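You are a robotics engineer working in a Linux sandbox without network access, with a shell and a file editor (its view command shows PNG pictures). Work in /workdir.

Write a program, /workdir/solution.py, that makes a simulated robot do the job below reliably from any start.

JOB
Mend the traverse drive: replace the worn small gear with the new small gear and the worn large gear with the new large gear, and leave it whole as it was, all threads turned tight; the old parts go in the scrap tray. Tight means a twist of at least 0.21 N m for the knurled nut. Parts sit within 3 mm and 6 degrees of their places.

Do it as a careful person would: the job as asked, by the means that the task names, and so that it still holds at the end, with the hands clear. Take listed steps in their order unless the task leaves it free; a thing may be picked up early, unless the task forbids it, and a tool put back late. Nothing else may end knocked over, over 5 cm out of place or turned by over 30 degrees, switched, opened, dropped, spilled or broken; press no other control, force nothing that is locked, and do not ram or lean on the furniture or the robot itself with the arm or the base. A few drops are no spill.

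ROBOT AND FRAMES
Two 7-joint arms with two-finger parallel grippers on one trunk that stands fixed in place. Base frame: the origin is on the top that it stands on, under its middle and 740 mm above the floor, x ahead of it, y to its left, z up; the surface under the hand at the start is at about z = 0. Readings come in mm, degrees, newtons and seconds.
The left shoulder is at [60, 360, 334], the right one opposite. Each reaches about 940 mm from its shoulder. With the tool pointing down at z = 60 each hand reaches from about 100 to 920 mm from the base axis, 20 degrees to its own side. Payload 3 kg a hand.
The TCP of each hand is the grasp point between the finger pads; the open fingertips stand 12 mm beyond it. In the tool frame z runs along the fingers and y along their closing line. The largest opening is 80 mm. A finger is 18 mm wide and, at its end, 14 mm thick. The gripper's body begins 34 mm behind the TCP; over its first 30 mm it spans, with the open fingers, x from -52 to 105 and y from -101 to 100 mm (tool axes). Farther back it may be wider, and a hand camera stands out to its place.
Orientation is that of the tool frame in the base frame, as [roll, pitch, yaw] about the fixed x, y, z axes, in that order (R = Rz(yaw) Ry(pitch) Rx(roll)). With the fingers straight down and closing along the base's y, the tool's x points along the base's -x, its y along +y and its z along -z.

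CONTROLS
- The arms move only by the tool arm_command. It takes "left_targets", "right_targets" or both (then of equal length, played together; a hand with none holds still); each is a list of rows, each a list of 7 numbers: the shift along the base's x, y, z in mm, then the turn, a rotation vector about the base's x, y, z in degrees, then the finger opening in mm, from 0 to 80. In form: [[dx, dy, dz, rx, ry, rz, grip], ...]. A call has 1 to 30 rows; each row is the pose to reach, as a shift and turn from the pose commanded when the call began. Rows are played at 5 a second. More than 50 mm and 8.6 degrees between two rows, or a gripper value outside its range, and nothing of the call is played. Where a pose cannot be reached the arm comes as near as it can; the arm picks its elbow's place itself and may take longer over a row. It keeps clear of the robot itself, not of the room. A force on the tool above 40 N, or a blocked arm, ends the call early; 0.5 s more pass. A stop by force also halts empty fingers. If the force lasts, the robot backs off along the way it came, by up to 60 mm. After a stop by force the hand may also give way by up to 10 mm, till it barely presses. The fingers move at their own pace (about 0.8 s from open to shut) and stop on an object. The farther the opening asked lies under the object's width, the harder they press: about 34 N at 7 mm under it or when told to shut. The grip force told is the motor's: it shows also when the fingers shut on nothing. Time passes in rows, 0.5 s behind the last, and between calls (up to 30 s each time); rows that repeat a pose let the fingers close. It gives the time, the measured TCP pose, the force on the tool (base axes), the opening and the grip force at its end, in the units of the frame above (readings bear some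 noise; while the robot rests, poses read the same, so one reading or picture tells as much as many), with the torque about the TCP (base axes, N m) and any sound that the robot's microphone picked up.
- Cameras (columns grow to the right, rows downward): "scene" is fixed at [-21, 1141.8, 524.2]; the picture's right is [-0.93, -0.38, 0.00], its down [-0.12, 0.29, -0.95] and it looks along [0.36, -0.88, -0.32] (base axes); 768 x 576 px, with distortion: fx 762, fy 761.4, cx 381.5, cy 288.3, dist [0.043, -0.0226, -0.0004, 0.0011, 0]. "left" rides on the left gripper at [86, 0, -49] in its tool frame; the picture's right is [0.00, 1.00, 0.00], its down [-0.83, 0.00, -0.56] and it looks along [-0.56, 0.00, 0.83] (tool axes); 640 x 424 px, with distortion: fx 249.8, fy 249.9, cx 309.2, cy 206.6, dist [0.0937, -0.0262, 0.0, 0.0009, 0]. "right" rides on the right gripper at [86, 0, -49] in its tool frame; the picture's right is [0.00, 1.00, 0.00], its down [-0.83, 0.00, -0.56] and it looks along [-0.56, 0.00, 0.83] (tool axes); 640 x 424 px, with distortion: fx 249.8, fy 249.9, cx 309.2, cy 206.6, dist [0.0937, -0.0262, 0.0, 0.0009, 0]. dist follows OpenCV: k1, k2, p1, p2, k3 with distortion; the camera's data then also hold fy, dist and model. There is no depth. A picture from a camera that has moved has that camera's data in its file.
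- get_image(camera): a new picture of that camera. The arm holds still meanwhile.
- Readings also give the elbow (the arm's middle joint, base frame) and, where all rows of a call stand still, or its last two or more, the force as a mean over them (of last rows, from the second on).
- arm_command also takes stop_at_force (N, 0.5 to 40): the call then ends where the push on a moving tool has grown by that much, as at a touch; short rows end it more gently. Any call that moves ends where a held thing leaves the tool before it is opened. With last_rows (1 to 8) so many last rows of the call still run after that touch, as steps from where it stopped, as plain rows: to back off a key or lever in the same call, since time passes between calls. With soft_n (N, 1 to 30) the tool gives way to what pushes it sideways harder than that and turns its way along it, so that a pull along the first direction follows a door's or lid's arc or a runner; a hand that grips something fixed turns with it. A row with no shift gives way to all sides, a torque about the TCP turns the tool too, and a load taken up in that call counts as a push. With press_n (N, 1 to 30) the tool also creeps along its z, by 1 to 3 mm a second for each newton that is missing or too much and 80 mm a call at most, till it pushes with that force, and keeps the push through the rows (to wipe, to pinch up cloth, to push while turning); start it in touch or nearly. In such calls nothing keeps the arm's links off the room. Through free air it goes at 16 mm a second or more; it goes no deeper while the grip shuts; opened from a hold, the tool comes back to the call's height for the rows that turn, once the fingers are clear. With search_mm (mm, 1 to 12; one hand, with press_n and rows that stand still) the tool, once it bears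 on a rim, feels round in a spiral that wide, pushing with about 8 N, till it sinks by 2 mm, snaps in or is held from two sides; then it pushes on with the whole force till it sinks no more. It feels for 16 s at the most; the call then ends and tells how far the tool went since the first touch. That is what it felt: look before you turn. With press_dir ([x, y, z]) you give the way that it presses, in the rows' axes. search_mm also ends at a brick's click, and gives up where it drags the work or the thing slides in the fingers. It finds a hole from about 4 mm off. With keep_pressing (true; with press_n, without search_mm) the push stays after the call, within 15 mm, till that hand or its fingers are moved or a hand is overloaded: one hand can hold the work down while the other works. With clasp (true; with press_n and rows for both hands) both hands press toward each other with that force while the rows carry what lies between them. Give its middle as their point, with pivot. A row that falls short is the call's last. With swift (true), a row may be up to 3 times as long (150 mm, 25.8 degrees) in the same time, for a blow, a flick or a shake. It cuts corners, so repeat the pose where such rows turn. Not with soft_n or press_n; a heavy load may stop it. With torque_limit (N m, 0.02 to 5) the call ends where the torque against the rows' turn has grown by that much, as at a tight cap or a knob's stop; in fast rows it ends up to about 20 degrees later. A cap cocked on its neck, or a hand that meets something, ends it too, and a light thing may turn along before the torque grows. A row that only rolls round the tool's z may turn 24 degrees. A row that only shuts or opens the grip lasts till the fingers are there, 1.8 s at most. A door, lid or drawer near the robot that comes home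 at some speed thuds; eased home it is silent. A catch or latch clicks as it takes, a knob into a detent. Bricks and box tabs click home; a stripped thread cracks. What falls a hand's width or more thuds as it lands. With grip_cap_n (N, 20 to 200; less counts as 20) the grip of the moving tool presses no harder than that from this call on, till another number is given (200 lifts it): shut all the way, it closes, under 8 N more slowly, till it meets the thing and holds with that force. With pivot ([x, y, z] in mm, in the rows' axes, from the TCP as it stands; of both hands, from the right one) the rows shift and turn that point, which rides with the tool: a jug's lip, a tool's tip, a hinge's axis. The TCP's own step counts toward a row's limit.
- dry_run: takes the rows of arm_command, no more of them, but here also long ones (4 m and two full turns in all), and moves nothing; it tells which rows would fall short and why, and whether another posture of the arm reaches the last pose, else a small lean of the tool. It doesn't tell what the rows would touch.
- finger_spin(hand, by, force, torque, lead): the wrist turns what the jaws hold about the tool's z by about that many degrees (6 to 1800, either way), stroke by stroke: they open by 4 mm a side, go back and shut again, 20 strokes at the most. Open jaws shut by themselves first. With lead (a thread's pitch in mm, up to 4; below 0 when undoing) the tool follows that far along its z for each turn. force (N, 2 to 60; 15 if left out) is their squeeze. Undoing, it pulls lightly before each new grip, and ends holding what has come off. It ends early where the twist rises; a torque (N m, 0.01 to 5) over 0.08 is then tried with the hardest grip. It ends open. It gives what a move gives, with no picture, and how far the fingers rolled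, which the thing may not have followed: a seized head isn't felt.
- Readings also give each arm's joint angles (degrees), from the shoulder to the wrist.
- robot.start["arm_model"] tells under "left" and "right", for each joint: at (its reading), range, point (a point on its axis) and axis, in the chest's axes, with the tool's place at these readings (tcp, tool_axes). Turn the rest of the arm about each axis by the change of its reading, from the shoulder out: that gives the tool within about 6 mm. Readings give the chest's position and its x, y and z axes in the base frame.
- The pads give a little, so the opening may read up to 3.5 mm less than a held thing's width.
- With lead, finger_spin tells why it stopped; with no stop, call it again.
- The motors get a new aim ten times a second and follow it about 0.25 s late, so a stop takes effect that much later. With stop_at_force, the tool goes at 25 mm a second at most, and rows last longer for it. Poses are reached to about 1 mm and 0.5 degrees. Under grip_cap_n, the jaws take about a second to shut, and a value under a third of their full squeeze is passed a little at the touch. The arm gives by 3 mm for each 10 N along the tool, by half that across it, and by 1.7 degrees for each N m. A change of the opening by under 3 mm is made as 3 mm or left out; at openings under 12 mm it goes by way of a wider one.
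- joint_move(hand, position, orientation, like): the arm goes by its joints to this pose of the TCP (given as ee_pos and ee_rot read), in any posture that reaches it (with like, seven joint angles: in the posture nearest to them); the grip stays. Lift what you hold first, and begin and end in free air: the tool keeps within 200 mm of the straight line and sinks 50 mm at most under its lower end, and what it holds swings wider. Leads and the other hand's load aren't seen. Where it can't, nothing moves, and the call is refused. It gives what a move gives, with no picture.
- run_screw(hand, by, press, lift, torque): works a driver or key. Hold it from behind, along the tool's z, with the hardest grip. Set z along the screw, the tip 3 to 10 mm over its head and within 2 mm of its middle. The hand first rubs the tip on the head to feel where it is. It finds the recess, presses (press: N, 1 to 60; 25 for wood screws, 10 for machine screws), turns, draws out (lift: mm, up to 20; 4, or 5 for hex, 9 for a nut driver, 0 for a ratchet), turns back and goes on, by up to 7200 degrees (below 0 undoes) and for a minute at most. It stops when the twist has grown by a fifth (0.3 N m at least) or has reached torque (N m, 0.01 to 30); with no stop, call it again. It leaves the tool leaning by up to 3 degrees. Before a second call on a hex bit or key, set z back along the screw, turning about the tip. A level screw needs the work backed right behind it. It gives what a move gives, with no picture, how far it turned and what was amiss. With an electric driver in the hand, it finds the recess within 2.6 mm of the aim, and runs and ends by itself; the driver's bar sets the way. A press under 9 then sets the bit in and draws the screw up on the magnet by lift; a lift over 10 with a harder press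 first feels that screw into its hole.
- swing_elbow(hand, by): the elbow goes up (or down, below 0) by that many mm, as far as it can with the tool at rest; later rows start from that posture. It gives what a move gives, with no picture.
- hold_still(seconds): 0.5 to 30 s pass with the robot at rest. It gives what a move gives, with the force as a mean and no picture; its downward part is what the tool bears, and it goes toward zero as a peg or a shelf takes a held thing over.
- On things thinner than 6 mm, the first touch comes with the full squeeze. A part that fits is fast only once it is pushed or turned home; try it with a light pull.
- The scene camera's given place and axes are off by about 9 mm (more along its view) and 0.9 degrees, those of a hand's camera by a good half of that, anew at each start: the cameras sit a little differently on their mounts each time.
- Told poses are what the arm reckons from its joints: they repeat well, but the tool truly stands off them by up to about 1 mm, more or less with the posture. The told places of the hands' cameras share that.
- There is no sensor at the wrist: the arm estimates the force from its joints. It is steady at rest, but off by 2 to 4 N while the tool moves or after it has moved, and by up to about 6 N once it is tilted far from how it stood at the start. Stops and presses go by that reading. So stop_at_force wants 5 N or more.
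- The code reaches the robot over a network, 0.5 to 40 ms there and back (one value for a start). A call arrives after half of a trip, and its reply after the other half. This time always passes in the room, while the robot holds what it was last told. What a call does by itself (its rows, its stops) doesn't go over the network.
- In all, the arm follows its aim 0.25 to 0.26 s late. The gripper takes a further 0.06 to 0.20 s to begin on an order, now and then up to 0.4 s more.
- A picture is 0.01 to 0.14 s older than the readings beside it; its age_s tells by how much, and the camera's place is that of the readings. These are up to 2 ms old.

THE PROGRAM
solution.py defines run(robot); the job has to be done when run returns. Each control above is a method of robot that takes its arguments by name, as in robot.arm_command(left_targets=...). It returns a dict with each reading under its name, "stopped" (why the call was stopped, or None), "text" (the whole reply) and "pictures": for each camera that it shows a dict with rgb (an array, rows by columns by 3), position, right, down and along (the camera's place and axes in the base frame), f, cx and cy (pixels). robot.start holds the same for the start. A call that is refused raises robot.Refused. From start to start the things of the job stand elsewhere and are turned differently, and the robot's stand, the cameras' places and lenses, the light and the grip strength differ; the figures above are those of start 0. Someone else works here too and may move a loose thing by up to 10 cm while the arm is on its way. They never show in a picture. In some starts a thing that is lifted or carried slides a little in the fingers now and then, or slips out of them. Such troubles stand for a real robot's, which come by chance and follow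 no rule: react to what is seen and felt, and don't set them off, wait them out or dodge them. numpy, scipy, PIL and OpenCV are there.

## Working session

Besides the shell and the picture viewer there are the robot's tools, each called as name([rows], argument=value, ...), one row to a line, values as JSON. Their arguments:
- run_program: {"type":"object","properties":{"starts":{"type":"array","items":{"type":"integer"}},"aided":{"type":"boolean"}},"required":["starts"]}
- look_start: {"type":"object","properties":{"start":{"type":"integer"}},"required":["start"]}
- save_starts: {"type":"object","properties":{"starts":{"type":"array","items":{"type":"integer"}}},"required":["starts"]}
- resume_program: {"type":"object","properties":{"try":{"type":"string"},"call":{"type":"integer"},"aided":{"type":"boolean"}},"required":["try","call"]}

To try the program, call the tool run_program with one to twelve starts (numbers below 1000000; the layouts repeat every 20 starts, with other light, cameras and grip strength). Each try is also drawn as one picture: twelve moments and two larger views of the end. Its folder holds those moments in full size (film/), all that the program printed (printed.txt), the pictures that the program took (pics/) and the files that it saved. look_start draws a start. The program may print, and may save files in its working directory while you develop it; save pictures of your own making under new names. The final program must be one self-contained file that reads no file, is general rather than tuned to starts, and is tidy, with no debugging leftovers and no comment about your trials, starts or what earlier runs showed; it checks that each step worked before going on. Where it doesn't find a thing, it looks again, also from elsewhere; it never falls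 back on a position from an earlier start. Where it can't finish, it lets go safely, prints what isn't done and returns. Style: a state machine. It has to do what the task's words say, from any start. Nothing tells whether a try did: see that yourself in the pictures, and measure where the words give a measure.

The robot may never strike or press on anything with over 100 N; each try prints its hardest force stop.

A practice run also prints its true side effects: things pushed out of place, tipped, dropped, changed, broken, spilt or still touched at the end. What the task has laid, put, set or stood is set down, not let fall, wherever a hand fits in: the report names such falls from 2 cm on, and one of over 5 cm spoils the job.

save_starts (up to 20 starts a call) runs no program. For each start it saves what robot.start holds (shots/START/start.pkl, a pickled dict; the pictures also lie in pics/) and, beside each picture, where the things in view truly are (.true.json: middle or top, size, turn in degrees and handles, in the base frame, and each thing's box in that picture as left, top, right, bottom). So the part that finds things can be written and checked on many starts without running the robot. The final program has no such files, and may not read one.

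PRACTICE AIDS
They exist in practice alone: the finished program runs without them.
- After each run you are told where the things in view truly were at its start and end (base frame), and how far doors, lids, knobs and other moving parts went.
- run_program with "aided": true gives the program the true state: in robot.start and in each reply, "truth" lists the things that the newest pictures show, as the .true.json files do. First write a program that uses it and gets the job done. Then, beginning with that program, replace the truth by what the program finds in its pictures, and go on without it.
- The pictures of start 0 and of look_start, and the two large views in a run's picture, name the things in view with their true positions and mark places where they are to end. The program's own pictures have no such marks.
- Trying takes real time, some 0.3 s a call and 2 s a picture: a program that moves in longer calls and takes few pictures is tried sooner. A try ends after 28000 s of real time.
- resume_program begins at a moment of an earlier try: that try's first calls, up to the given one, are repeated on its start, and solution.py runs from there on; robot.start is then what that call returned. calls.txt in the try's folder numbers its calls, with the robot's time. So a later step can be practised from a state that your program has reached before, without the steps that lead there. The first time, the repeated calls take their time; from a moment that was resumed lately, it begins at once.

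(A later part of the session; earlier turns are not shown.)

```bash
cd /workdir && ls && wc -l src/* && ls runs/036_start137 | head -80
```

```text
__pycache__
build.sh
dev
lay.py
old
pics
runs
shots
solution.py
src
start0
  226 src/a_core.py
  251 src/b_view.py
  119 src/c_parts.py
  194 src/d_find.py
  152 src/e_bench.py
  327 src/f_hand.py
  627 src/g_job.py
 1896 total
calls.txt
film
film.png
log.txt
pics
printed.txt
solution.py
v001.pkl
v002.pkl
v003.pkl
v004.pkl
v005.pkl
v006.pkl
v007.pkl
v008.pkl
v009.pkl
v010.pkl
v011.pkl
v012.pkl
v013.pkl
v014.pkl
v015.pkl
v016.pkl
v017.pkl
v018.pkl
v019.pkl
v020.pkl
v021.pkl
v022.pkl
v023.pkl
v024.pkl
v025.pkl
v026.pkl
v027.pkl
v028.pkl
v029.pkl
v030.pkl
v031.pkl
v032.pkl
v033.pkl
v034.pkl
v035.pkl
v036.pkl
v037.pkl
v038.pkl
v039.pkl
v040.pkl
v041.pkl
v042.pkl
v043.pkl
v044.pkl
v045.pkl
v046.pkl
v047.pkl
v048.pkl
v049.pkl
v050.pkl
v051.pkl
v052.pkl
v053.pkl
v054.pkl
v055.pkl
v056.pkl
v057.pkl
v058.pkl
v059.pkl
v060.pkl
v061.pkl
v062.pkl
v063.pkl
v064.pkl
v065.pkl
v066.pkl
v067.pkl
v068.pkl
v069.pkl
v070.pkl
v071.pkl
v072.pkl
v073.pkl
```

```bash
cd /workdir && cat src/a_core.py src/b_view.py src/c_parts.py
```

```text
"""Mends the traverse drive: swaps the two worn gears for the new ones and closes the drive again.

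Lengths are in mm, angles in degrees, forces in N, all in the robot's base frame unless a name says otherwise.
"""
import contextlib
import copy
import itertools
from dataclasses import dataclass, replace
from enum import Enum, auto

import cv2
import numpy as np
from scipy.ndimage import binary_fill_holes
from scipy.optimize import least_squares, minimize
from scipy.spatial import cKDTree
from scipy.spatial.transform import Rotation

# ---------------------------------------------------------------- geometry

UP = np.array([0.0, 0.0, 1.0])


def turn(rotvec):
    return Rotation.from_rotvec(np.asarray(rotvec, float), degrees=True).as_matrix()


def rotvec_of(matrix):
    return Rotation.from_matrix(matrix).as_rotvec(degrees=True)


def yawed(angle):
    return turn([0, 0, angle])


def wrap(angle):
    return (angle + 180) % 360 - 180


def bearing(vector):
    return float(np.degrees(np.arctan2(vector[1], vector[0])))


def apart(a, b):
    """Distance of two places as seen from above."""
    return float(np.hypot(a[0] - b[0], a[1] - b[1]))


def leaning_to(axis):
    """The least rotation that takes the vertical to the given axis."""
    pivot = np.cross(UP, axis)
    angle = np.degrees(np.arctan2(np.linalg.norm(pivot), axis[2]))
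    return turn(pivot / np.linalg.norm(pivot) * angle if np.linalg.norm(pivot) > 1e-9 else [angle, 0, 0])


def pointing_down(heading, tilt=0.0):
    """Tool axes with the camera on the side of the heading; a tilt leans the body away from that side."""
    return yawed(heading) @ turn([180, 0, 0]) @ turn([0, tilt, 0])


def heading_of(tool_axes):
    return bearing(tool_axes[:, 1]) + 90


class Pose:
    def __init__(self, p=(0, 0, 0), R=None):
        self.p = np.array(p, float)
        self.R = np.eye(3) if R is None else R

    def __call__(self, points):
        return np.asarray(points, float) @ self.R.T + self.p

    def __mul__(self, other):
        return Pose(self(other.p), self.R @ other.R)

    def inv(self):
        return Pose(-self.R.T @ self.p, self.R.T)

    def shifted(self, by):
        return Pose(self.p + by, self.R)

    def at_height(self, z):
        return Pose([self.p[0], self.p[1], z], self.R)

    def at_least(self, z):
        """Lifted to that height, if it is lower."""
        return self.at_height(max(self.p[2], z))

    def nudged(self, step):
        """Shifted by step[:3] and turned about its own origin by step[3:]."""
        return Pose(self.p + step[:3], turn(step[3:]) @ self.R)

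    def is_near(self, other, distance, angle):
        return np.linalg.norm(self.p - other.p) < distance and np.linalg.norm(rotvec_of(self.R @ other.R.T)) < angle

    @property
    def axis(self):
        return self.R[:, 2]

    @property
    def tilt(self):
        return float(np.degrees(np.arccos(np.clip(self.R[2, 2], -1, 1))))

    @property
    def yaw(self):
        return bearing(self.R[:, 0])


class Box:
    def __init__(self, xs, ys, zs, margin=0.0):
        spans = np.array([xs, ys, zs], float)
        self.middle, self.half = spans.mean(1), np.abs(spans[:, 1] - spans[:, 0]) / 2 + margin

    def distance(self, points):
        excess = np.abs(points - self.middle) - self.half
        return np.linalg.norm(np.maximum(excess, 0), axis=-1) + np.minimum(excess.max(-1), 0)

    def skin(self, pitch):
        lines = [np.linspace(m - h, m + h, int(2 * h / pitch) + 2) for m, h in zip(self.middle, self.half)]
        points = np.array(list(itertools.product(*lines)))
        return points[self.distance(points) > -1e-6]


class Cylinder:
    def __init__(self, radius, zs, x=0.0, y=0.0):
        self.radius, self.middle, self.half = radius, np.array([x, y, np.mean(zs)]), abs(zs[1] - zs[0]) / 2

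    def distance(self, points):
        q = points - self.middle
        across, along = np.hypot(q[..., 0], q[..., 1]) - self.radius, np.abs(q[..., 2]) - self.half
        return np.hypot(np.maximum(across, 0), np.maximum(along, 0)) + np.minimum(np.maximum(across, along), 0)

    def skin(self, pitch):
        angles = np.linspace(0, 2 * np.pi, int(2 * np.pi * self.radius / pitch) + 8, endpoint=False)
        heights = np.linspace(-self.half, self.half, int(2 * self.half / pitch) + 2)
        return self.middle + [[self.radius * np.cos(a), self.radius * np.sin(a), z] for z in heights for a in angles]


class Placed:
    """A solid at a pose."""

    def __init__(self, solid, pose):
        self.solid, self.pose, self.back = solid, pose, pose.inv()

    def distance(self, points):
        return self.solid.distance(self.back(points))

    def skin(self, pitch):
        return self.pose(self.solid.skin(pitch))


@dataclass
class Edge:
    """A line on a thing at which a colour channel falls in the outward direction."""
    points: np.ndarray
    along: np.ndarray
    outward: np.ndarray
    channel: str
    weight: float = 1.0
    outline: bool = False  # shows only where the wall under it faces away from the camera

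    def placed(self, pose):
        return replace(self, points=pose(self.points), along=self.along @ pose.R.T, outward=self.outward @ pose.R.T)


def circle(radius, z, channel, x=0.0, y=0.0, count=24, hole=False, **rest):
    angles = np.linspace(0, 2 * np.pi, count, endpoint=False)
    radial = np.c_[np.cos(angles), np.sin(angles), np.zeros(count)]
    return Edge(radial * radius + [x, y, z], np.cross(UP, radial), -radial if hole else radial, channel, **rest)


def rectangle(xs, ys, z, channel, count=6, **rest):
    corners = np.array([[xs[0], ys[0], z], [xs[1], ys[0], z], [xs[1], ys[1], z], [xs[0], ys[1], z]], float)
    shares = np.linspace(0.15, 0.85, count)[:, None]
    sides = [(a, b - a) for a, b in zip(corners, np.roll(corners, -1, 0))]
    along = np.vstack([np.tile(d / np.linalg.norm(d), (count, 1)) for _, d in sides])
    return Edge(np.vstack([a + shares * d for a, d in sides]), along, np.cross(along, UP), channel, **rest)


@dataclass
class Patch:
    """Points on a thing that have a colour, or (with a weight below 0) points beside it that don't."""
    points: np.ndarray
    colour: str
    weight: float = 1.0

    def placed(self, pose):
        return replace(self, points=pose(self.points))


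def ring(radius, z, x=0.0, y=0.0, count=12):
    return circle(radius, z, "", x, y, count).points


def frame(xs, ys, z, count=7):
    return rectangle(xs, ys, z, "", count).points


class Shape:
    """What a thing looks like and the room it takes, in its own frame."""

    def __init__(self, solids, edges=(), patches=()):
        self.solids, self.edges, self.patches = list(solids), list(edges), list(patches)
        self._skins = {}

    def distance(self, points):
        return np.min([solid.distance(points) for solid in self.solids], axis=0)

    def skins(self, pitch):
        """Points spread over the surface of each solid."""
        if pitch not in self._skins:
            self._skins[pitch] = [solid.skin(pitch) for solid in self.solids]
        return self._skins[pitch]

    def skin(self, pitch):
        return np.vstack(self.skins(pitch))

    def joined(self, others):
        """This shape with others, each given with its pose."""
        whole = Shape(self.solids, self.edges, self.patches)
        for shape, pose in others:
            whole.solids += [Placed(solid, pose) for solid in shape.solids]
            whole.edges += [edge.placed(pose) for edge in shape.edges]
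            whole.patches += [patch.placed(pose) for patch in shape.patches]
        return whole


# ---------------------------------------------------------------- pictures

TABLE_RGB = np.array([100.0, 130.0, 170.0])
CHANNELS = {"light": [0.4, 0.5, 0.1], "red": [1, -0.5, -0.5], "yellow": [0.5, 0.5, -1], "teal": [-1, 1, 0],
            "grey": [1, -1, 0], "brown": [1.2, 1.2, -1.8]}
COLOURS = {  # spans of red over blue and of red over green, and the least brightness
    "table": ((0.36, 0.77), (0.55, 0.89), 30), "white": ((0.8, 1.09), (0.86, 1.05), 70),
    "wood": ((1.12, 1.6), (1.0, 1.25), 70), "teal": ((0.0, 0.35), (0.0, 0.48), 30),
    "red": ((2.2, 999), (2.1, 999), 25), "yellow": ((2.2, 999), (0.9, 1.32), 60),
    "brown": ((2.0, 999), (1.1, 2.0), 25), "blue": ((0.0, 0.74), (0.0, 0.89), 30)}


def tool_pose(reading, side):
    angles = Rotation.from_euler("xyz", reading[side + "_ee_rot"], degrees=True)
    return Pose(reading[side + "_ee_pos"], angles.as_matrix())


class View:
    """A hand camera's picture, balanced on the table's colour, with where it was taken from."""

    def __init__(self, picture, tool, opening, mount):
        self.tool, self.opening, self.mount = tool, opening, mount
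        axes = Rotation.from_matrix(np.column_stack([picture[k] for k in ("right", "down", "along")]))
        self.told = Pose(picture["position"], axes.as_matrix())
        self.focal = np.array([picture["f"], picture.get("fy", picture["f"])], float)
        self.centre = np.array([picture["cx"], picture["cy"]], float)
        self.lens = np.array(picture.get("dist", np.zeros(5)), float)
        rgb = cv2.GaussianBlur(np.asarray(picture["rgb"], np.float32), (0, 0), 0.7)
        red, green, blue = (rgb[..., k] + 1 for k in range(3))
        table = (red > 0.4 * blue) & (red < 0.85 * blue) & (green > 0.62 * blue) & (green < 0.93 * blue) & (blue > 50)
        self.rgb = rgb * (TABLE_RGB / np.median(rgb[table], axis=0) if table.sum() > 2000 else 1)
        self.rgb = self.rgb.astype(np.float32)
        self.size = np.array(rgb.shape[1::-1])
        self._channels, self._masks = {}, {}
        self.place_camera(mount)

    def place_camera(self, mount):
        """Takes the camera to sit off its told place by the given pose."""
        self.mount, self.camera = mount, self.told * mount
        self.hidden = self.cover(finger_shape(self.opening), self.tool, margin=3)

    def without(self, things, margin=3):
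        """This view with some things blanked out, each given as shape and pose."""
        view = copy.copy(self)
        for shape, pose in things:
            view.hidden = view.hidden | self.cover(shape, pose, margin)
        return view

    def from_tool(self):
        """This view with the tool's frame in place of the base frame."""
        view = copy.copy(self)
        view.camera = self.tool.inv() * self.camera
        return view

    def channel(self, name):
        if name not in self._channels:
            self._channels[name] = self.rgb @ np.array(CHANNELS[name], np.float32)
        return self._channels[name]

    def mask(self, colour):
        if colour not in self._masks:
            over_blue, over_green, least = COLOURS[colour]
            red, green, blue = (self.rgb[..., k] + 2 for k in range(3))
            self._masks[colour] = ((over_blue[0] * blue < red) & (red < over_blue[1] * blue)
                                   & (over_green[0] * green < red) & (red < over_green[1] * green)
                                   & (self.rgb.max(-1) > least)).astype(np.float32)
        return self._masks[colour]

    def project(self, points, camera=None):
        q = (camera or self.camera).inv()(points)
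        xy = q[..., :2] / np.maximum(q[..., 2:], 1.0)
        x, y = xy[..., 0], xy[..., 1]
        r2 = np.minimum(x * x + y * y, 3.0)
        k1, k2, p1, p2, k3 = self.lens
        scale = 1 + r2 * (k1 + r2 * (k2 + r2 * k3))
        bent = np.stack([x * scale + 2 * p1 * x * y + p2 * (r2 + 2 * x * x),
                         y * scale + p1 * (r2 + 2 * y * y) + 2 * p2 * x * y], -1)
        return np.clip(bent * self.focal + self.centre, -3000, 3000)

    def on_plane(self, pixel, z):
        """The point at that height which the pixel shows."""
        matrix = np.array([[self.focal[0], 0, self.centre[0]], [0, self.focal[1], self.centre[1]], [0, 0, 1]])
        xy = cv2.undistortPoints(np.array([[pixel]], float), matrix, self.lens)[0, 0]
        ray = self.camera.R @ np.r_[xy, 1]
        return self.camera.p + ray * (z - self.camera.p[2]) / min(ray[2], -1e-3)

    def scale_at(self, point):
        """Pixels to the mm."""
        return self.focal[0] / max(self.camera.inv()(point)[2], 10.0)

    def sample(self, image, pixels):
        flat = np.asarray(pixels, np.float32).reshape(-1, 2)
        rows = np.resize(flat, (len(flat) // 512 + 1, 512, 2))
        values = cv2.remap(image, rows, None, cv2.INTER_LINEAR, borderMode=cv2.BORDER_REPLICATE)
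        return values.reshape(-1, *image.shape[2:])[:len(flat)].reshape(pixels.shape[:-1] + image.shape[2:])

    def shows(self, pixels):
        """Which pixels lie in the picture and are not hidden."""
        inside = np.all((pixels > 2) & (pixels < self.size - 3), axis=-1)
        return inside & (self.sample(self.hidden, pixels) == 0)

    def cover(self, shape, pose, margin=0):
        """The mask of the pixels that a shape covers."""
        mask = np.zeros(self.size[::-1], np.uint8)
        for skin in shape.skins(25.0):
            points = pose(skin)
            points = points[self.camera.inv()(points)[:, 2] > 15]
            if len(points) > 2:
                cv2.fillConvexPoly(mask, cv2.convexHull(np.round(self.project(points)).astype(np.int32)), 1)
        return cv2.dilate(mask, np.ones((2 * margin + 1,) * 2, np.uint8)) if margin else mask


class Trace:
    """The edges of a shape that one view can show, and where the picture has them."""

    def __init__(self, view, shape, pose):
        self.view = view
        eye = pose.inv()(view.camera.p)
        stack = {k: np.vstack([getattr(e, k) for e in shape.edges]) for k in ("points", "along", "outward")}
        owner = np.concatenate([[k] * len(e.points) for k, e in enumerate(shape.edges)])
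        to_eye = eye - stack["points"]
        to_eye /= np.linalg.norm(to_eye, axis=1, keepdims=True)
        sight = stack["points"][:, None] + to_eye[:, None] * np.geomspace(2.5, 70, 16)[:, None]
        keep = (to_eye[:, 2] > 0.15) & (shape.distance(sight).min(1) > 0.2)
        facing = np.sum(to_eye * stack["outward"], 1) > 0.03
        keep &= ~(np.array([e.outline for e in shape.edges])[owner] & facing)
        keep &= view.shows(view.project(pose(stack["points"])))
        self.points, along, outward, self.owner = (a[keep] for a in (*stack.values(), owner))
        self.pixels = view.project(pose(self.points))
        tangent = view.project(pose(self.points + 0.2 * along)) - self.pixels
        self.normal = tangent[:, ::-1] * [1, -1] / (np.linalg.norm(tangent, axis=1, keepdims=True) + 1e-9)
        side = view.project(pose(self.points + 0.2 * outward)) - self.pixels
        self.normal *= np.where(np.sum(side * self.normal, 1) < 0, -1, 1)[:, None]
        self.channels = np.array([e.channel for e in shape.edges])[self.owner]
        self.weight = np.array([e.weight for e in shape.edges])[self.owner]
        self.found = self.strength = None

    def fall(self, pixels):
        """How much each point's channel falls across the edge, at pixels[point, ...]."""
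        fall = np.zeros(pixels.shape[:-1], np.float32)
        normal = self.normal.reshape((-1,) + (1,) * (pixels.ndim - 2) + (2,))
        for name in set(self.channels):
            rows, image = self.channels == name, self.view.channel(name)
            fall[rows] = (self.view.sample(image, pixels[rows] - normal[rows])
                          - self.view.sample(image, pixels[rows] + normal[rows]))
        return fall

    def slide(self, reach):
        """Shifts the whole trace in the picture to where it fits best, and tells how well it does."""
        if not len(self.points):
            return 0.0
        steps = np.arange(-reach, reach + 0.1, 1.5)
        shifts = np.array(list(itertools.product(steps, steps)))
        score = self.weight @ np.tanh(self.fall(self.pixels[:, None] + shifts) / 25)
        self.pixels = self.pixels + shifts[score.argmax()]
        return float(score.max() / self.weight.sum())

    def snap(self, reach):
        """Looks for each point's edge along its normal."""
        steps = np.arange(-reach - 0.5, reach + 0.6, 0.5)
        fall = self.fall(self.pixels[:, None] + steps[:, None] * self.normal[:, None])
        peak = (fall[:, 1:-1] >= fall[:, :-2]) & (fall[:, 1:-1] > fall[:, 2:])
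        best = np.argmax(peak * fall[:, 1:-1] * np.exp(-0.5 * (steps[1:-1] / reach) ** 2), axis=1)
        rows = np.arange(len(best))
        before, top, after = (fall[rows, best + k] for k in range(3))
        offset = steps[best + 1] + np.clip(0.25 * (before - after) / np.minimum(before - 2 * top + after, -1e-6), -1, 1)
        self.found = self.pixels + offset[:, None] * self.normal
        self.strength = np.where(peak[rows, best], np.clip((top - 3) / 15, 0, 1), 0)

    def misses(self, pose, camera=None):
        return np.sum((self.view.project(pose(self.points), camera) - self.found) * self.normal, 1)

    def residuals(self, pose, camera=None):
        return self.misses(pose, camera) * self.strength * np.sqrt(self.weight)

    def support(self, pose):
        """The weight of the points whose edge lies where the pose puts it."""
        return float(np.sum(self.weight * self.strength * (np.abs(self.misses(pose)) < 1.0)))


def solve(residuals, count):
    """The parameters that make the residuals least; gross ones count for little."""
    def softened(x):
        measured, priors = residuals(x)
        return np.r_[np.sign(measured) * 0.7 * np.sqrt(np.log1p((measured / 0.7) ** 2)), priors]
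    return least_squares(softened, np.zeros(count), method="lm", max_nfev=12 * count).x


def fit(shape, pose, views, spread, slide=0.0, reaches=(4, 2.5, 1.5)):
    """Fits a shape's edges to views. spread: how far (x, y, z, three turns) may lie off the pose; 0 holds one fast.

    Gives the pose and the share of the edges in sight that agree with it.
    """
    free, spread, step = np.flatnonzero(spread), np.array(spread, float), np.zeros(6)

    def stepped(x):
        total = step.copy()
        total[free] += x
        return total

    def residuals(x):
        total = stepped(x)
        at = pose.nudged(total)
        return np.concatenate([trace.residuals(at) for trace in traces]), total[free] / spread[free]

    for round_, reach in enumerate(reaches):
        traces = [trace for trace in (Trace(v, shape, pose.nudged(step)) for v in views) if len(trace.points) > 5]
        if not traces:
            return pose, 0.0
        for trace in traces:
            if slide and round_ == 0:
                trace.slide(slide)
            trace.snap(reach)
        if len(free):
            step = stepped(solve(residuals, len(free)))
    pose = pose.nudged(step)
    least = 0.4 * sum(edge.weight * len(edge.points) for edge in shape.edges)
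    return pose, sum(t.support(pose) for t in traces) / sum(max(t.weight.sum(), least) for t in traces)


def best_fit(shape, seeds, views, spread, slide):
    """The best of the fits from several first guesses; an earlier guess wins a near tie."""
    fits = [fit(shape, seed, views, spread, slide=slide) for seed in seeds]
    return next(entry for entry in fits if entry[1] > max(support for _, support in fits) - 0.04)


def calibrate(shape, pose, views):
    """Finds how a camera truly sits on its mount, and the place of a thing on the table, from views all round it."""
    state = np.zeros(9)

    def unpack(x):
        return Pose().nudged(x[:6]), pose.nudged(np.r_[x[6:8], 0, 0, 0, x[8]])

    def residuals(x):
        mount, at = unpack(state + x)
        priors = (state + x) / [5, 5, 5, 0.5, 0.5, 0.5, 20, 20, 5]
        return np.concatenate([t.residuals(at, t.view.told * mount) for t in traces]), priors

    for slide, reach in ((21, 5), (6, 4), (0, 2.5), (0, 1.5)):
        traces = [Trace(view, shape, unpack(state)[1]) for view in views]
        for trace in traces:
            if slide:
                trace.slide(slide)
            trace.snap(reach)
        state = state + solve(residuals, 9)
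        mount, at = unpack(state)
        for view in views:
            view.place_camera(mount)
    return mount, at, min(t.support(at) / max(t.weight.sum(), 1) for t in traces)


# ---------------------------------------------------------------- the things
# The drive's frame lies on the table under its middle, with y toward the pinion's end.

STUD_Y, SMALL_Y, LARGE_Y, PINION_Y = 94.0, 11.7, -34.5, 46.0
GEAR_Z, BRIDGE_Z, NUT_Z = 18.0, 44.0, 51.0  # where the undersides rest
SHAFT_TOP, STUD_TOP = 52.0, 66.0
THREAD_PITCH, THREAD_LENGTH = 1.25, 8.5

PINION = Shape([Cylinder(16, (18, 28), y=PINION_Y), Cylinder(8, (28, 42), y=PINION_Y)])
PLATE = Shape(
    [Box((-48, 48), (-122, 122), (0, 13.5)), *PINION.solids]
    + [Cylinder(4, (14, SHAFT_TOP - 2), y=y) for y in (SMALL_Y, LARGE_Y, PINION_Y)]
    + [solid for y in (STUD_Y, -STUD_Y) for solid in (Cylinder(11, (14, 44), y=y), Cylinder(4, (44, STUD_TOP), y=y))],
    [circle(5, 14.5, "grey", x, y, count=12) for x in (-36, 36) for y in (-107.9, 107.9)]
    + [rectangle((-44, -28), (59.9, 79.9), 14.5, "yellow"),
       rectangle((-47.8, 47.8), (-121.7, 121.7), 11, "teal", count=10, weight=0.3, outline=True)],
    [Patch(np.array([[x, y, 14] for x in (-43, 43) for y in range(-96, 49, 16)], float), "teal"),
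     Patch(ring(4, 14, -36, 70, 4), "yellow"), Patch(frame((-58, 58), (-132, 132), 7), "teal", -0.5)])

TRAY = Shape(
    [Box((s * 87, s * 95), (-75, 75), (0, 35)) for s in (-1, 1)]
    + [Box((-95, 95), (s * 67, s * 75), (0, 35)) for s in (-1, 1)],
    [rectangle((-94.6, 94.6), (-74.6, 74.6), 34.4, "red", count=10, outline=True),
     rectangle((-94.8, 94.8), (-74.8, 74.8), 0.5, "red", count=10)],
    [Patch(frame((-92, 92), (-72, 72), 35), "red"), Patch(frame((-92, 92), (-72, 72), 2), "red"),
     Patch(frame((-101, 101), (-81, 81), 35), "red", -0.5), Patch(frame((-101, 101), (-81, 81), 0), "red", -0.5)])
TRAY_FLOOR = 4.0

BOARD = Shape(
    [Box((-85, 85), (-50, 50), (0, 12)), Cylinder(3.5, (12, 24), x=-40), Cylinder(3.5, (12, 24), x=40)],
    patches=[Patch(frame((-82, 82), (-47, 47), 12), "wood"), Patch(frame((-88, 88), (-53, 53), 12), "wood", -0.5)])

LEAFLET_LEAN = Pose(R=turn([0, 27, 0]))  # its frame lies at the middle of its foot, with x behind it
LEAFLET_ROOM = Shape([Placed(Box((0, 6), (-210, 210), (12, 300), margin=12), LEAFLET_LEAN),
                      Box((0, 193), (-210, 210), (0, 4)), Box((135, 193), (-210, 210), (0, 265), margin=12)])
LEAFLET = Shape(
    [Placed(Box((0, 6), (-210, 210), (18, 300)), LEAFLET_LEAN), Box((15, 193), (-210, 210), (0, 4)),
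     Box((135, 193), (-210, 210), (0, 265))],
    patches=[Patch(LEAFLET_LEAN([[0, y, 9] for y in range(-200, 201, 25)]
                                + [[0, y, z] for y in (-202, 202) for z in range(30, 151, 20)]), "white"),
             Patch(np.array([[-9, y, 0] for y in range(-200, 201, 25)], float), "white", -1),
             Patch(LEAFLET_LEAN([[0, y, z] for y in (-220, 220) for z in range(10, 131, 20)]), "white", -1)])


@dataclass
class Grip:
    at: tuple  # where on the part the TCP goes
    width: float  # between the jaws
    slack: float = 4.5  # by which the jaws may shut further on it

    @property
    def opening(self):
        """Of the jaws when they go round the part."""
        return self.width + 16


@dataclass
class Kind:
    """A sort of part. Its frame lies at the middle of its underside."""
    shape: Shape
    colour: str
    radius: float  # of the coloured disc by which it is spotted
    height: float
    grip: Grip
    rim: Grip = None  # by which a round part is taken when it has tipped over
    held_shape: Shape = None  # if only some of its edges show well between the fingers

    @property
    def is_round(self):
        return self.rim is not None

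    @property
    def headings(self):
        """With which a hand can take it."""
        return range(0, 360, 15 if self.is_round else 180)


def gear_kind(root, colour, channel):
    solids = [Cylinder(root - 0.5, (0, 9.7)), Cylinder(root + 3, (0, 7)), Cylinder(9.3, (9.7, 23))]
    bore, hub = circle(4.25, 23.3, channel, count=16, hole=True, weight=2), circle(9.75, 23.3, channel)
    patches = [Patch(ring(root - 3.5, 10), colour), Patch(ring(7, 23.3, count=6), colour)]
    return Kind(Shape(solids, [bore, hub, circle(root, 10, channel, count=48)], patches), colour, root + 1, 23.3,
                Grip((0, 0, 24), 19.0), Grip((0, 0, 5), 2 * root + 6, slack=2 * root),
                held_shape=Shape(solids, [bore, circle(root + 0.3, 10, channel, count=48)]))


NEW_SMALL, NEW_LARGE = (gear_kind(root, "white", "light") for root in (17.7, 23.6))
WORN_SMALL, WORN_LARGE = (gear_kind(root, "brown", "brown") for root in (17.7, 23.6))

NUT = Kind(
    Shape([Cylinder(14.2, (6.5, 15)), Cylinder(9, (0.5, 5))],
          [circle(14.7, 15.65, "red", count=32, outline=True), circle(4.6, 16, "red", count=16, hole=True),
           circle(14.87, 6, "red", count=32), circle(10, 0, "red", count=32)],
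          [Patch(ring(10, 16), "red")]),
    "red", 15.0, 15.7, Grip((0, 0, 15), 29.0), Grip((0, 0, 11), 29.0, slack=23))

KNOB_Y, MARK = -11.5, np.array([0, 69, 7.0])
BRIDGE = Kind(
    Shape([Box((-16, 16), (-110, 110), (0, 6.8)), Box((-9, 9), (KNOB_Y - 10, KNOB_Y + 10), (7, 26))],
          [circle(4.6, 7.35, "light", y=y, count=12, hole=True) for y in (SMALL_Y, LARGE_Y, PINION_Y, STUD_Y, -STUD_Y)]
          + [rectangle((-13.9, 13.9), (60.3, 77.9), 7.35, "yellow"),
             rectangle((-16.2, 16.2), (-110, 110), 7.35, "light", count=10, weight=0.5)],
          [Patch(ring(6, 0, count=8) + MARK, "yellow"), Patch(frame((-11, 11), (-106, 106), 7, count=11), "blue", -0.5),
           Patch(frame((-23, 23), (-117, 117), 3, count=11), "blue", 0.25)]),
    "yellow", 9.0, 26.0, Grip((0, KNOB_Y, 22), 20.0))


def finger_shape(opening):
    """The two fingers, in the tool's frame."""
    links = ((9, -1, 14, (-10, 12)), (10, 7, 20, (-24, -8)), (11, 10, 27, (-45, -22)))
    return Shape([Box((-half, half), (s * (opening / 2 + near), s * (opening / 2 + far)), zs)
                  for s in (-1, 1) for half, near, far, zs in links])


GRIPPER_BODY = Shape([  # the hand, the box on its back, the camera, its stalk and the wrist
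    Box((-34, 34), (-107, 107), (-165, -34)), Box((-55, -30), (-28, 28), (-105, -41)),
    Box((68, 109), (-21, 21), (-82, -33)), Box((30, 90), (-10, 10), (-118, -56)), Cylinder(72, (-330, -115))])
```

```bash
cd /workdir && cat src/d_find.py src/e_bench.py
```

```text
# ---------------------------------------------------------------- finding things


def patch_scores(shape, views, turns, places):
    """How well a shape's colour patches agree with views, up to 1, for arrays of rotations and places."""
    scores = seen = 0.0
    for patch in shape.patches:
        points = patch.points @ np.swapaxes(turns, -1, -2) + places[..., None, :]
        for view in views:
            pixels = view.project(points)
            shown = view.shows(pixels)
            scores = scores + patch.weight * np.sum(shown * (2 * view.sample(view.mask(patch.colour), pixels) - 1), -1)
            seen = seen + abs(patch.weight) * shown.sum(-1)
    return scores / max(seen.max(), 0.5 * sum(abs(patch.weight) * len(patch.points) for patch in shape.patches))


def match(shape, views, centre, reach, yaws):
    """Lays a shape on the table near a point, where its colours agree best with views. Gives the pose and its score."""
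    count, yaw_step = int(np.clip(reach / 4, 4, 12)), yaws[1] - yaws[0]
    for _ in range(3):
        steps = np.linspace(-reach, reach, 2 * count + 1)
        places = np.array([[centre[0] + x, centre[1] + y, 0] for x in steps for y in steps])
        scores = patch_scores(shape, views, np.array([[yawed(yaw)] for yaw in yaws]), places)
        k, j = np.unravel_index(scores.argmax(), scores.shape)
        centre, yaw = places[j], yaws[k]
        reach, count, yaw_step = 1.4 * reach / count, 4, yaw_step / 3
        yaws = yaw + yaw_step * np.arange(-3, 4)
    return Pose(centre, yawed(yaw)), float(scores.max())


def blobs(view, colour, z, areas):
    """The middles of the blobs of a colour whose area at that height lies in a span."""
    mask = cv2.morphologyEx(view.mask(colour).astype(np.uint8), cv2.MORPH_OPEN, np.ones((3, 3), np.uint8))
    mask = cv2.morphologyEx(mask & (view.hidden == 0), cv2.MORPH_CLOSE, np.ones((9, 9), np.uint8))
    _, _, stats, middles = cv2.connectedComponentsWithStats(mask)
    for area, middle in zip(stats[1:, cv2.CC_STAT_AREA], middles[1:]):
        point = view.on_plane(middle, z)
        if areas[0] < area / view.scale_at(point) ** 2 < areas[1] and on_bench(point):
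            yield point


def on_bench(point):
    return -20 < point[0] < 780 and abs(point[1]) < 640


def locate(shape, views, colour, z, areas, reach, yaws):
    """The pose of a large thing that stands on the table, or None. Its edges tell it from others of its colour."""
    seeds = []
    for point in (point for view in views for point in blobs(view, colour, z, areas)):
        if all(apart(point, seed) > reach / 2 for seed in seeds):
            seeds.append(point)
    matches = [match(shape, views, seed, reach, yaws) for seed in seeds]
    found = [(score + sum(Trace(view, shape, pose).slide(12) for view in views if shape.edges) / 2, pose)
             for pose, score in matches if score > 0.25]
    return max(found, key=lambda entry: entry[0])[1] if found else None


def coloured_share(shape, pose, view):
    """The share of a shape's patches in sight that have their colour."""
    hits = []
    for patch in (patch for patch in shape.patches if patch.weight > 0.5):
        pixels = view.project(pose(patch.points))
        hits += list(view.sample(view.mask(patch.colour), pixels)[view.shows(pixels)])
    return float(np.mean(hits)) if len(hits) > 2 else 0.0


def discs(view, kind):
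    """The pixels at the middle of the patches that have about a part's colour and size."""
    mask = view.mask(kind.colour).astype(np.uint8) & (view.hidden == 0)
    mask = cv2.morphologyEx(mask, cv2.MORPH_CLOSE, np.ones((3, 3), np.uint8))
    _, labels, stats, middles = cv2.connectedComponentsWithStats(1 - mask, connectivity=4)
    for label, (area, middle) in enumerate(zip(stats[1:, cv2.CC_STAT_AREA], middles[1:]), 1):
        if area < 12 or area < 250 * view.scale_at(view.on_plane(middle, 12)) ** 2:  # a bore or a shadow
            mask[labels == label] = 1
    depth = cv2.distanceTransform(mask, cv2.DIST_L2, 5)
    for _ in range(12):
        row, column = np.unravel_index(depth.argmax(), depth.shape)
        pixels = float(depth[row, column])
        if pixels < 3:
            return
        cv2.circle(depth, (int(column), int(row)), int(1.7 * pixels) + 1, 0, cv2.FILLED)
        point = view.on_plane((column, row), 12)
        if 0.35 < pixels / view.scale_at(point) / kind.radius < 1.7 and on_bench(point):
            yield column, row


LEANS = [np.eye(3)] + [yawed(way) @ turn([0, tilt, 0]) @ yawed(-way)
                       for tilt, ways in ((15, 6), (28, 10)) for way in np.arange(ways) * 360 / ways]
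BAR_TURNS = np.array([yawed(yaw) @ turn([pitch, 0, 0]) for yaw in range(0, 360, 3) for pitch in (0, -11, 11, -22, 22)])


def round_guesses(view, pixel):
    """Poses that put a round part's middle at a pixel."""
    return [Pose(view.on_plane(pixel, z + 11) - 11 * lean[:, 2], lean)
            for z, leans in (*((z, LEANS[:1]) for z in (0, 13, 28, 51)), (9, LEANS[1:])) for lean in leans]


def bridge_guesses(view, pixel):
    """Poses that put the bridge's yellow mark at a pixel and its bar where the picture has one."""
    marks = np.array([[view.on_plane(pixel, z)] for z in (7, 14, 22, 36, 51, 60, 74)])
    places = marks - BAR_TURNS @ MARK
    sunk = places[..., 2] - 110 * np.abs(BAR_TURNS[:, 2, 1]) < -8
    scores = patch_scores(BRIDGE.shape, [view], BAR_TURNS, places) - sunk
    best = zip(*np.unravel_index(np.argsort(-scores, axis=None)[:24], scores.shape))
    return [Pose(places[k, j], BAR_TURNS[j]) for k, j in best]


def sightings(kind, view):
    """The poses at which a view seems to show a loose part, each with its share of agreeing edges."""
    guesses, spread = (round_guesses, (15, 15, 6, 10, 10, 0)) if kind.is_round else (bridge_guesses, (15,) * 6)
    found = []
    for pixel in discs(view, kind):
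        seeds = sorted(guesses(view, pixel), key=lambda seed: -Trace(view, kind.shape, seed).slide(6))[:3]
        fits = [fit(kind.shape, seed, [view], spread, slide=6) for seed in seeds]
        pose, support = max(fits, key=lambda entry: entry[1] - (entry[0].tilt + entry[0].p[2]) / 400)
        found.append((pose, support * min(1.0, coloured_share(kind.shape, pose, view) / 0.6)))
    return found


class Outline:
    """How a round part shows in one view, about a point."""

    def __init__(self, view, kind, point):
        self.view, self.kind = view, kind
        half = int((2 * kind.radius + 8) * view.scale_at(point)) + 4
        self.corner = np.round(view.project(point)) - half
        grid = self.corner + np.stack(np.meshgrid(*[np.arange(2 * half + 1)] * 2), -1)
        self.shown = view.shows(grid)
        self.mask = binary_fill_holes(view.sample(view.mask(kind.colour), grid) > 0.5) & self.shown
        light = view.sample(view.rgb, grid).max(-1)
        self.dark = np.clip(2.4 - 3 * light / (np.median(light[self.mask]) if self.mask.any() else 1), 0, 1)
        self.border = np.ones((2 * int(8 * view.scale_at(point)) + 1,) * 2, np.uint8)

    def sight_line(self):
        """The way from the camera to the blob in the middle."""
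        _, _, stats, middles = cv2.connectedComponentsWithStats(self.mask.astype(np.uint8))
        half = len(self.mask) // 2
        weights = stats[1:, cv2.CC_STAT_AREA] / (1 + (np.linalg.norm(middles[1:] - half, axis=1) / half / 0.3) ** 4)
        middle = middles[1 + weights.argmax()] if len(weights) else half
        line = self.view.on_plane(self.corner + middle, 0) - self.view.camera.p
        return line / np.linalg.norm(line)

    def score(self, pose):
        """About 1 if the part at that pose covers just its colour, with its bore where the picture is dark."""
        cover = np.zeros(self.mask.shape, np.uint8)
        for skin in self.kind.shape.skins(10.0):
            pixels = np.round((self.view.project(pose(skin)) - self.corner) * 16).astype(np.int32)
            cv2.fillConvexPoly(cover, cv2.convexHull(pixels), 1, cv2.LINE_8, 4)
        inside, near = (cover > 0) & self.shown, cv2.dilate(cover, self.border) > 0
        overlap = np.sum(inside & self.mask) / max(np.sum(inside | (near & self.mask)), 0.8 * cover.sum(), 1)
        eye = pose.inv()(self.view.camera.p)
        bore = self.view.project(pose(ring(3, self.kind.height * (eye[2] > 0), count=6))) - self.corner
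        return overlap + 0.3 * abs(eye[2]) / np.linalg.norm(eye) * (self.view.sample(self.dark, bore).mean() - 0.7)


ATTITUDES = [yawed(137.5 * k) @ turn([0, np.degrees(np.arccos(1 - k / 45)), 0]) for k in range(91)]


def fit_outline(kind, views, point):
    """The pose of a round part that lies near a point, whichever way up, and how well the views agree with it."""
    across, target = np.diag([1e-4, 1e-4, 0.02]), np.array([1e-4, 1e-4, 0.02]) * point
    for view in views:
        line = Outline(view, kind, point).sight_line()
        off_line = np.eye(3) - np.outer(line, line)
        across, target = across + off_line, target + off_line @ view.camera.p
    middle = np.linalg.solve(across, target)
    outlines = [Outline(view, kind, middle) for view in views]

    def pose_at(x, attitude):
        axes = attitude @ turn([4 * x[3], 4 * x[4], 0])
        return Pose(middle + x[:3] - 8.5 * axes[:, 2], axes)

    def cost(x, attitude):
        pose = pose_at(x, attitude)
        lowest = pose(kind.shape.skin(10.0))[:, 2].min()
        unlikely = max(-1 - lowest, 0) / 30 + np.clip(lowest - 1, 0, 5) / 250  # sunk into the table, or above it
        return unlikely - np.mean([outline.score(pose) for outline in outlines])

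    seeds = []
    for attitude in sorted(ATTITUDES, key=lambda attitude: cost(np.zeros(5), attitude)):
        if len(seeds) < 5 and all(attitude[:, 2] @ seed[:, 2] < 0.75 for seed in seeds):
            seeds.append(attitude)
    options = {"initial_simplex": 2 * np.eye(6, 5, -1), "maxfev": 160, "xatol": 0.2, "fatol": 0.002}
    fits = [(minimize(cost, np.zeros(5), (seed,), "Nelder-Mead", options=options), seed) for seed in seeds]
    best, seed = min(fits, key=lambda entry: entry[0].fun)
    pose = pose_at(best.x, seed)
    return Pose(pose.p, leaning_to(pose.axis)), -best.fun


def tipped_sightings(kind, view):
    """Like sightings, for a round part that may lie any way up."""
    return [fit_outline(kind, [view], view.on_plane(pixel, 15)) for pixel in discs(view, kind)]


# ---------------------------------------------------------------- what is known of the bench


class Place(Enum):
    MOUNTED = auto()
    STARTED = auto()  # a nut on its thread, not tight
    HELD = auto()
    LOOSE = auto()
    ASTRAY = auto()  # fallen, or not where it was left
    SCRAPPED = auto()


@dataclass(eq=False)
class Part:
    name: str
    kind: Kind
    seat: Pose  # in the drive's frame
    place: Place
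    pose: Pose = None  # where it was last seen, when off the drive

    @property
    def tip(self):
        """The height of the shaft or the studs that it goes onto."""
        return STUD_TOP if self.seat.p[2] > GEAR_Z else SHAFT_TOP

    @property
    def may_be_tipped(self):
        return self.place is Place.ASTRAY and self.kind.is_round


TRUNK = Shape([Cylinder(50, (0, 70)), Cylinder(38, (70, 450))])
ARM_BASES = Shape([Cylinder(90, (0, 140), x=55, y=y) for y in (-360, 360)])


class Bench:
    def __init__(self):
        self.drive = self.tray = self.board = self.leaflet = None
        self.overviews, self.taken_spots = [], []
        self.decoys = []  # poses at which something looked like a lost part from afar only
        self.nuts = [Part(f"nut at the {end} end", NUT, Pose([0, y, NUT_Z]), Place.MOUNTED)
                     for end, y in (("far", -STUD_Y), ("pinion's", STUD_Y))]
        self.bridge = Part("bridge", BRIDGE, Pose([0, 0, BRIDGE_Z]), Place.MOUNTED)
        self.worn = [Part("worn small gear", WORN_SMALL, Pose([0, SMALL_Y, GEAR_Z]), Place.MOUNTED),
                     Part("worn large gear", WORN_LARGE, Pose([0, LARGE_Y, GEAR_Z]), Place.MOUNTED)]
        self.new = [Part("new small gear", NEW_SMALL, Pose([0, SMALL_Y, GEAR_Z]), Place.LOOSE),
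                    Part("new large gear", NEW_LARGE, Pose([0, LARGE_Y, GEAR_Z]), Place.LOOSE)]
        self.parts = [*self.nuts, self.bridge, *self.worn, *self.new]

    def assembly(self, but=None):
        """The drive as it now stands."""
        return PLATE.joined((part.kind.shape, part.seat) for part in self.parts
                            if part.place is Place.MOUNTED and part is not but)

    def lying(self, but=None):
        return [part for part in self.parts
                if part.place in (Place.LOOSE, Place.ASTRAY, Place.SCRAPPED) and part.pose and part is not but]

    def obstacles(self, but=None):
        """Points on everything that a hand has to keep off."""
        things = [(TRUNK, Pose()), (self.assembly(but), self.drive), (TRAY, self.tray), (BOARD, self.board),
                  (LEAFLET_ROOM, self.leaflet)] + [(part.kind.shape, part.pose) for part in self.lying(but)]
        return np.vstack([pose(shape.skin(14.0 if shape is LEAFLET_ROOM else 8.0)) for shape, pose in things if pose])

    def whereabouts(self, part):
        """A part's pose, if it rests at a known place."""
        return self.drive * part.seat if part.place is Place.MOUNTED else part.pose if part in self.lying() else None

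    def uncluttered(self, view, part=None):
        """A view without the things that could be taken for a part."""
        things = [(LEAFLET, self.leaflet), (TRAY, self.tray if part in self.nuts else None)]
        if part and part.may_be_tipped:
            white = part in self.new
            things += [(other.kind.shape, self.whereabouts(other)) for other in self.parts if other is not part
                       and (other.kind.colour == part.kind.colour or white and other is self.bridge)]
            things += [(ARM_BASES, Pose()), (TRUNK, Pose())] * white + [(PINION, self.drive)] * (part in self.worn)
        return view.without([(shape, pose) for shape, pose in things if pose])

    def read_overviews(self, drive_too=False):
        """Finds the large things in the overviews."""
        self.leaflet = locate(LEAFLET, self.overviews, "white", 30, (8e3, 3e5), 220, range(-45, 46, 6)) or self.leaflet
        views, whole = [self.uncluttered(view) for view in self.overviews], self.assembly()
        if drive_too:
            shape = Shape(whole.solids, whole.edges, PLATE.patches)
            self.drive = locate(shape, views, "teal", 14, (3e3, 3e4), 45, range(0, 360, 10))
        self.board = locate(BOARD, views, "wood", 12, (6e3, 25e3), 40, range(0, 180, 10)) or self.board
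        tray = locate(TRAY, views, "red", 20, (8e3, 6e4), 50, range(0, 180, 10))
        if tray:
            self.tray, _ = fit(TRAY, tray, views, (8, 8, 0, 0, 0, 4), slide=9)

    def spot(self, part, views, least):
        """The poses at which the views show a loose part, the likeliest first."""
        alike = [other for other in self.parts if other is not part and other.kind.colour == part.kind.colour]
        rivals = [other for other in alike if other.kind is not part.kind and not part.may_be_tipped]
        taken = self.decoys + [self.whereabouts(other) for other in alike
                               if other.place is Place.MOUNTED or other in self.lying() and other not in rivals]
        finder = tipped_sightings if part.may_be_tipped else sightings
        found = [(support, pose, kind) for view in views for kind in (other.kind for other in (part, *rivals))
                 for pose, support in finder(kind, self.uncluttered(view, part))]
        poses = []
        for support, pose, kind in sorted(found, key=lambda entry: -entry[0]):
            if support > least and all(apart(pose.p, known.p) > 25 for known in taken):
                taken.append(pose)
                poses += [pose] if kind is part.kind else []
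        return poses

    def review(self, view, but):
        """Follows the loose parts that a view shows to have been moved."""
        for part in self.lying(but):
            if part.place is Place.LOOSE and coloured_share(part.kind.shape, part.pose, view) < 0.7:
                nearby = (pose for pose in self.spot(part, [view], 0.8) if apart(pose.p, part.pose.p) < 130)
                part.pose = next(nearby, part.pose)

    def bare(self, points):
        """Which points of the table the overviews show bare."""
        bare = np.zeros(points.shape[:-1], bool)
        for view in self.overviews:
            pixels = view.project(points)
            bare |= view.shows(pixels) & (view.sample(view.mask("table"), pixels) > 0.5)
        return bare

    def free_spots(self, kind):
        """Poses on the bare table with room all round for a part."""
        places = np.array([[x, y, 0] for x in range(140, 581, 20) for y in range(-340, 441, 20)], float)
        taken = np.vstack([self.obstacles(), *self.taken_spots])
        nearest = cKDTree(taken[taken[:, 2] < 40, :2])
        spots = []
        for yaw in (0,) if kind.is_round else self.drive.yaw + np.arange(0, 360, 30):
            points = places[:, None] + footprint(kind) @ yawed(yaw).T
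            free = self.bare(points).all(1) & (nearest.query(points[..., :2])[0].min(1) > 15)
            spots += [Pose(place, yawed(yaw)) for place in places[free]]
        return spots

    def tray_spots(self):
        places = itertools.product(range(-52, 53, 13), range(-32, 33, 16), [TRAY_FLOOR])
        return [self.tray * Pose(place) for place in places if self.tray]

    def over_drive(self, point):
        x, y, _ = self.drive.inv()(point)
        return abs(x) < 60 and abs(y) < 135

    def in_tray(self, point):
        x, y, z = self.tray.inv()(point)
        return abs(x) < 80 and abs(y) < 60 and z < 36


def footprint(kind):
    """Points of the table that have to be bare for a part to be put there."""
    if kind.is_round:
        return np.vstack([ring(kind.radius + 16, 0, count=16), ring(kind.radius / 2, 0, count=6)])
    return np.array([[x, y, 0] for x in (-28, 0, 28) for y in range(-125, 126, 25)], float)
```

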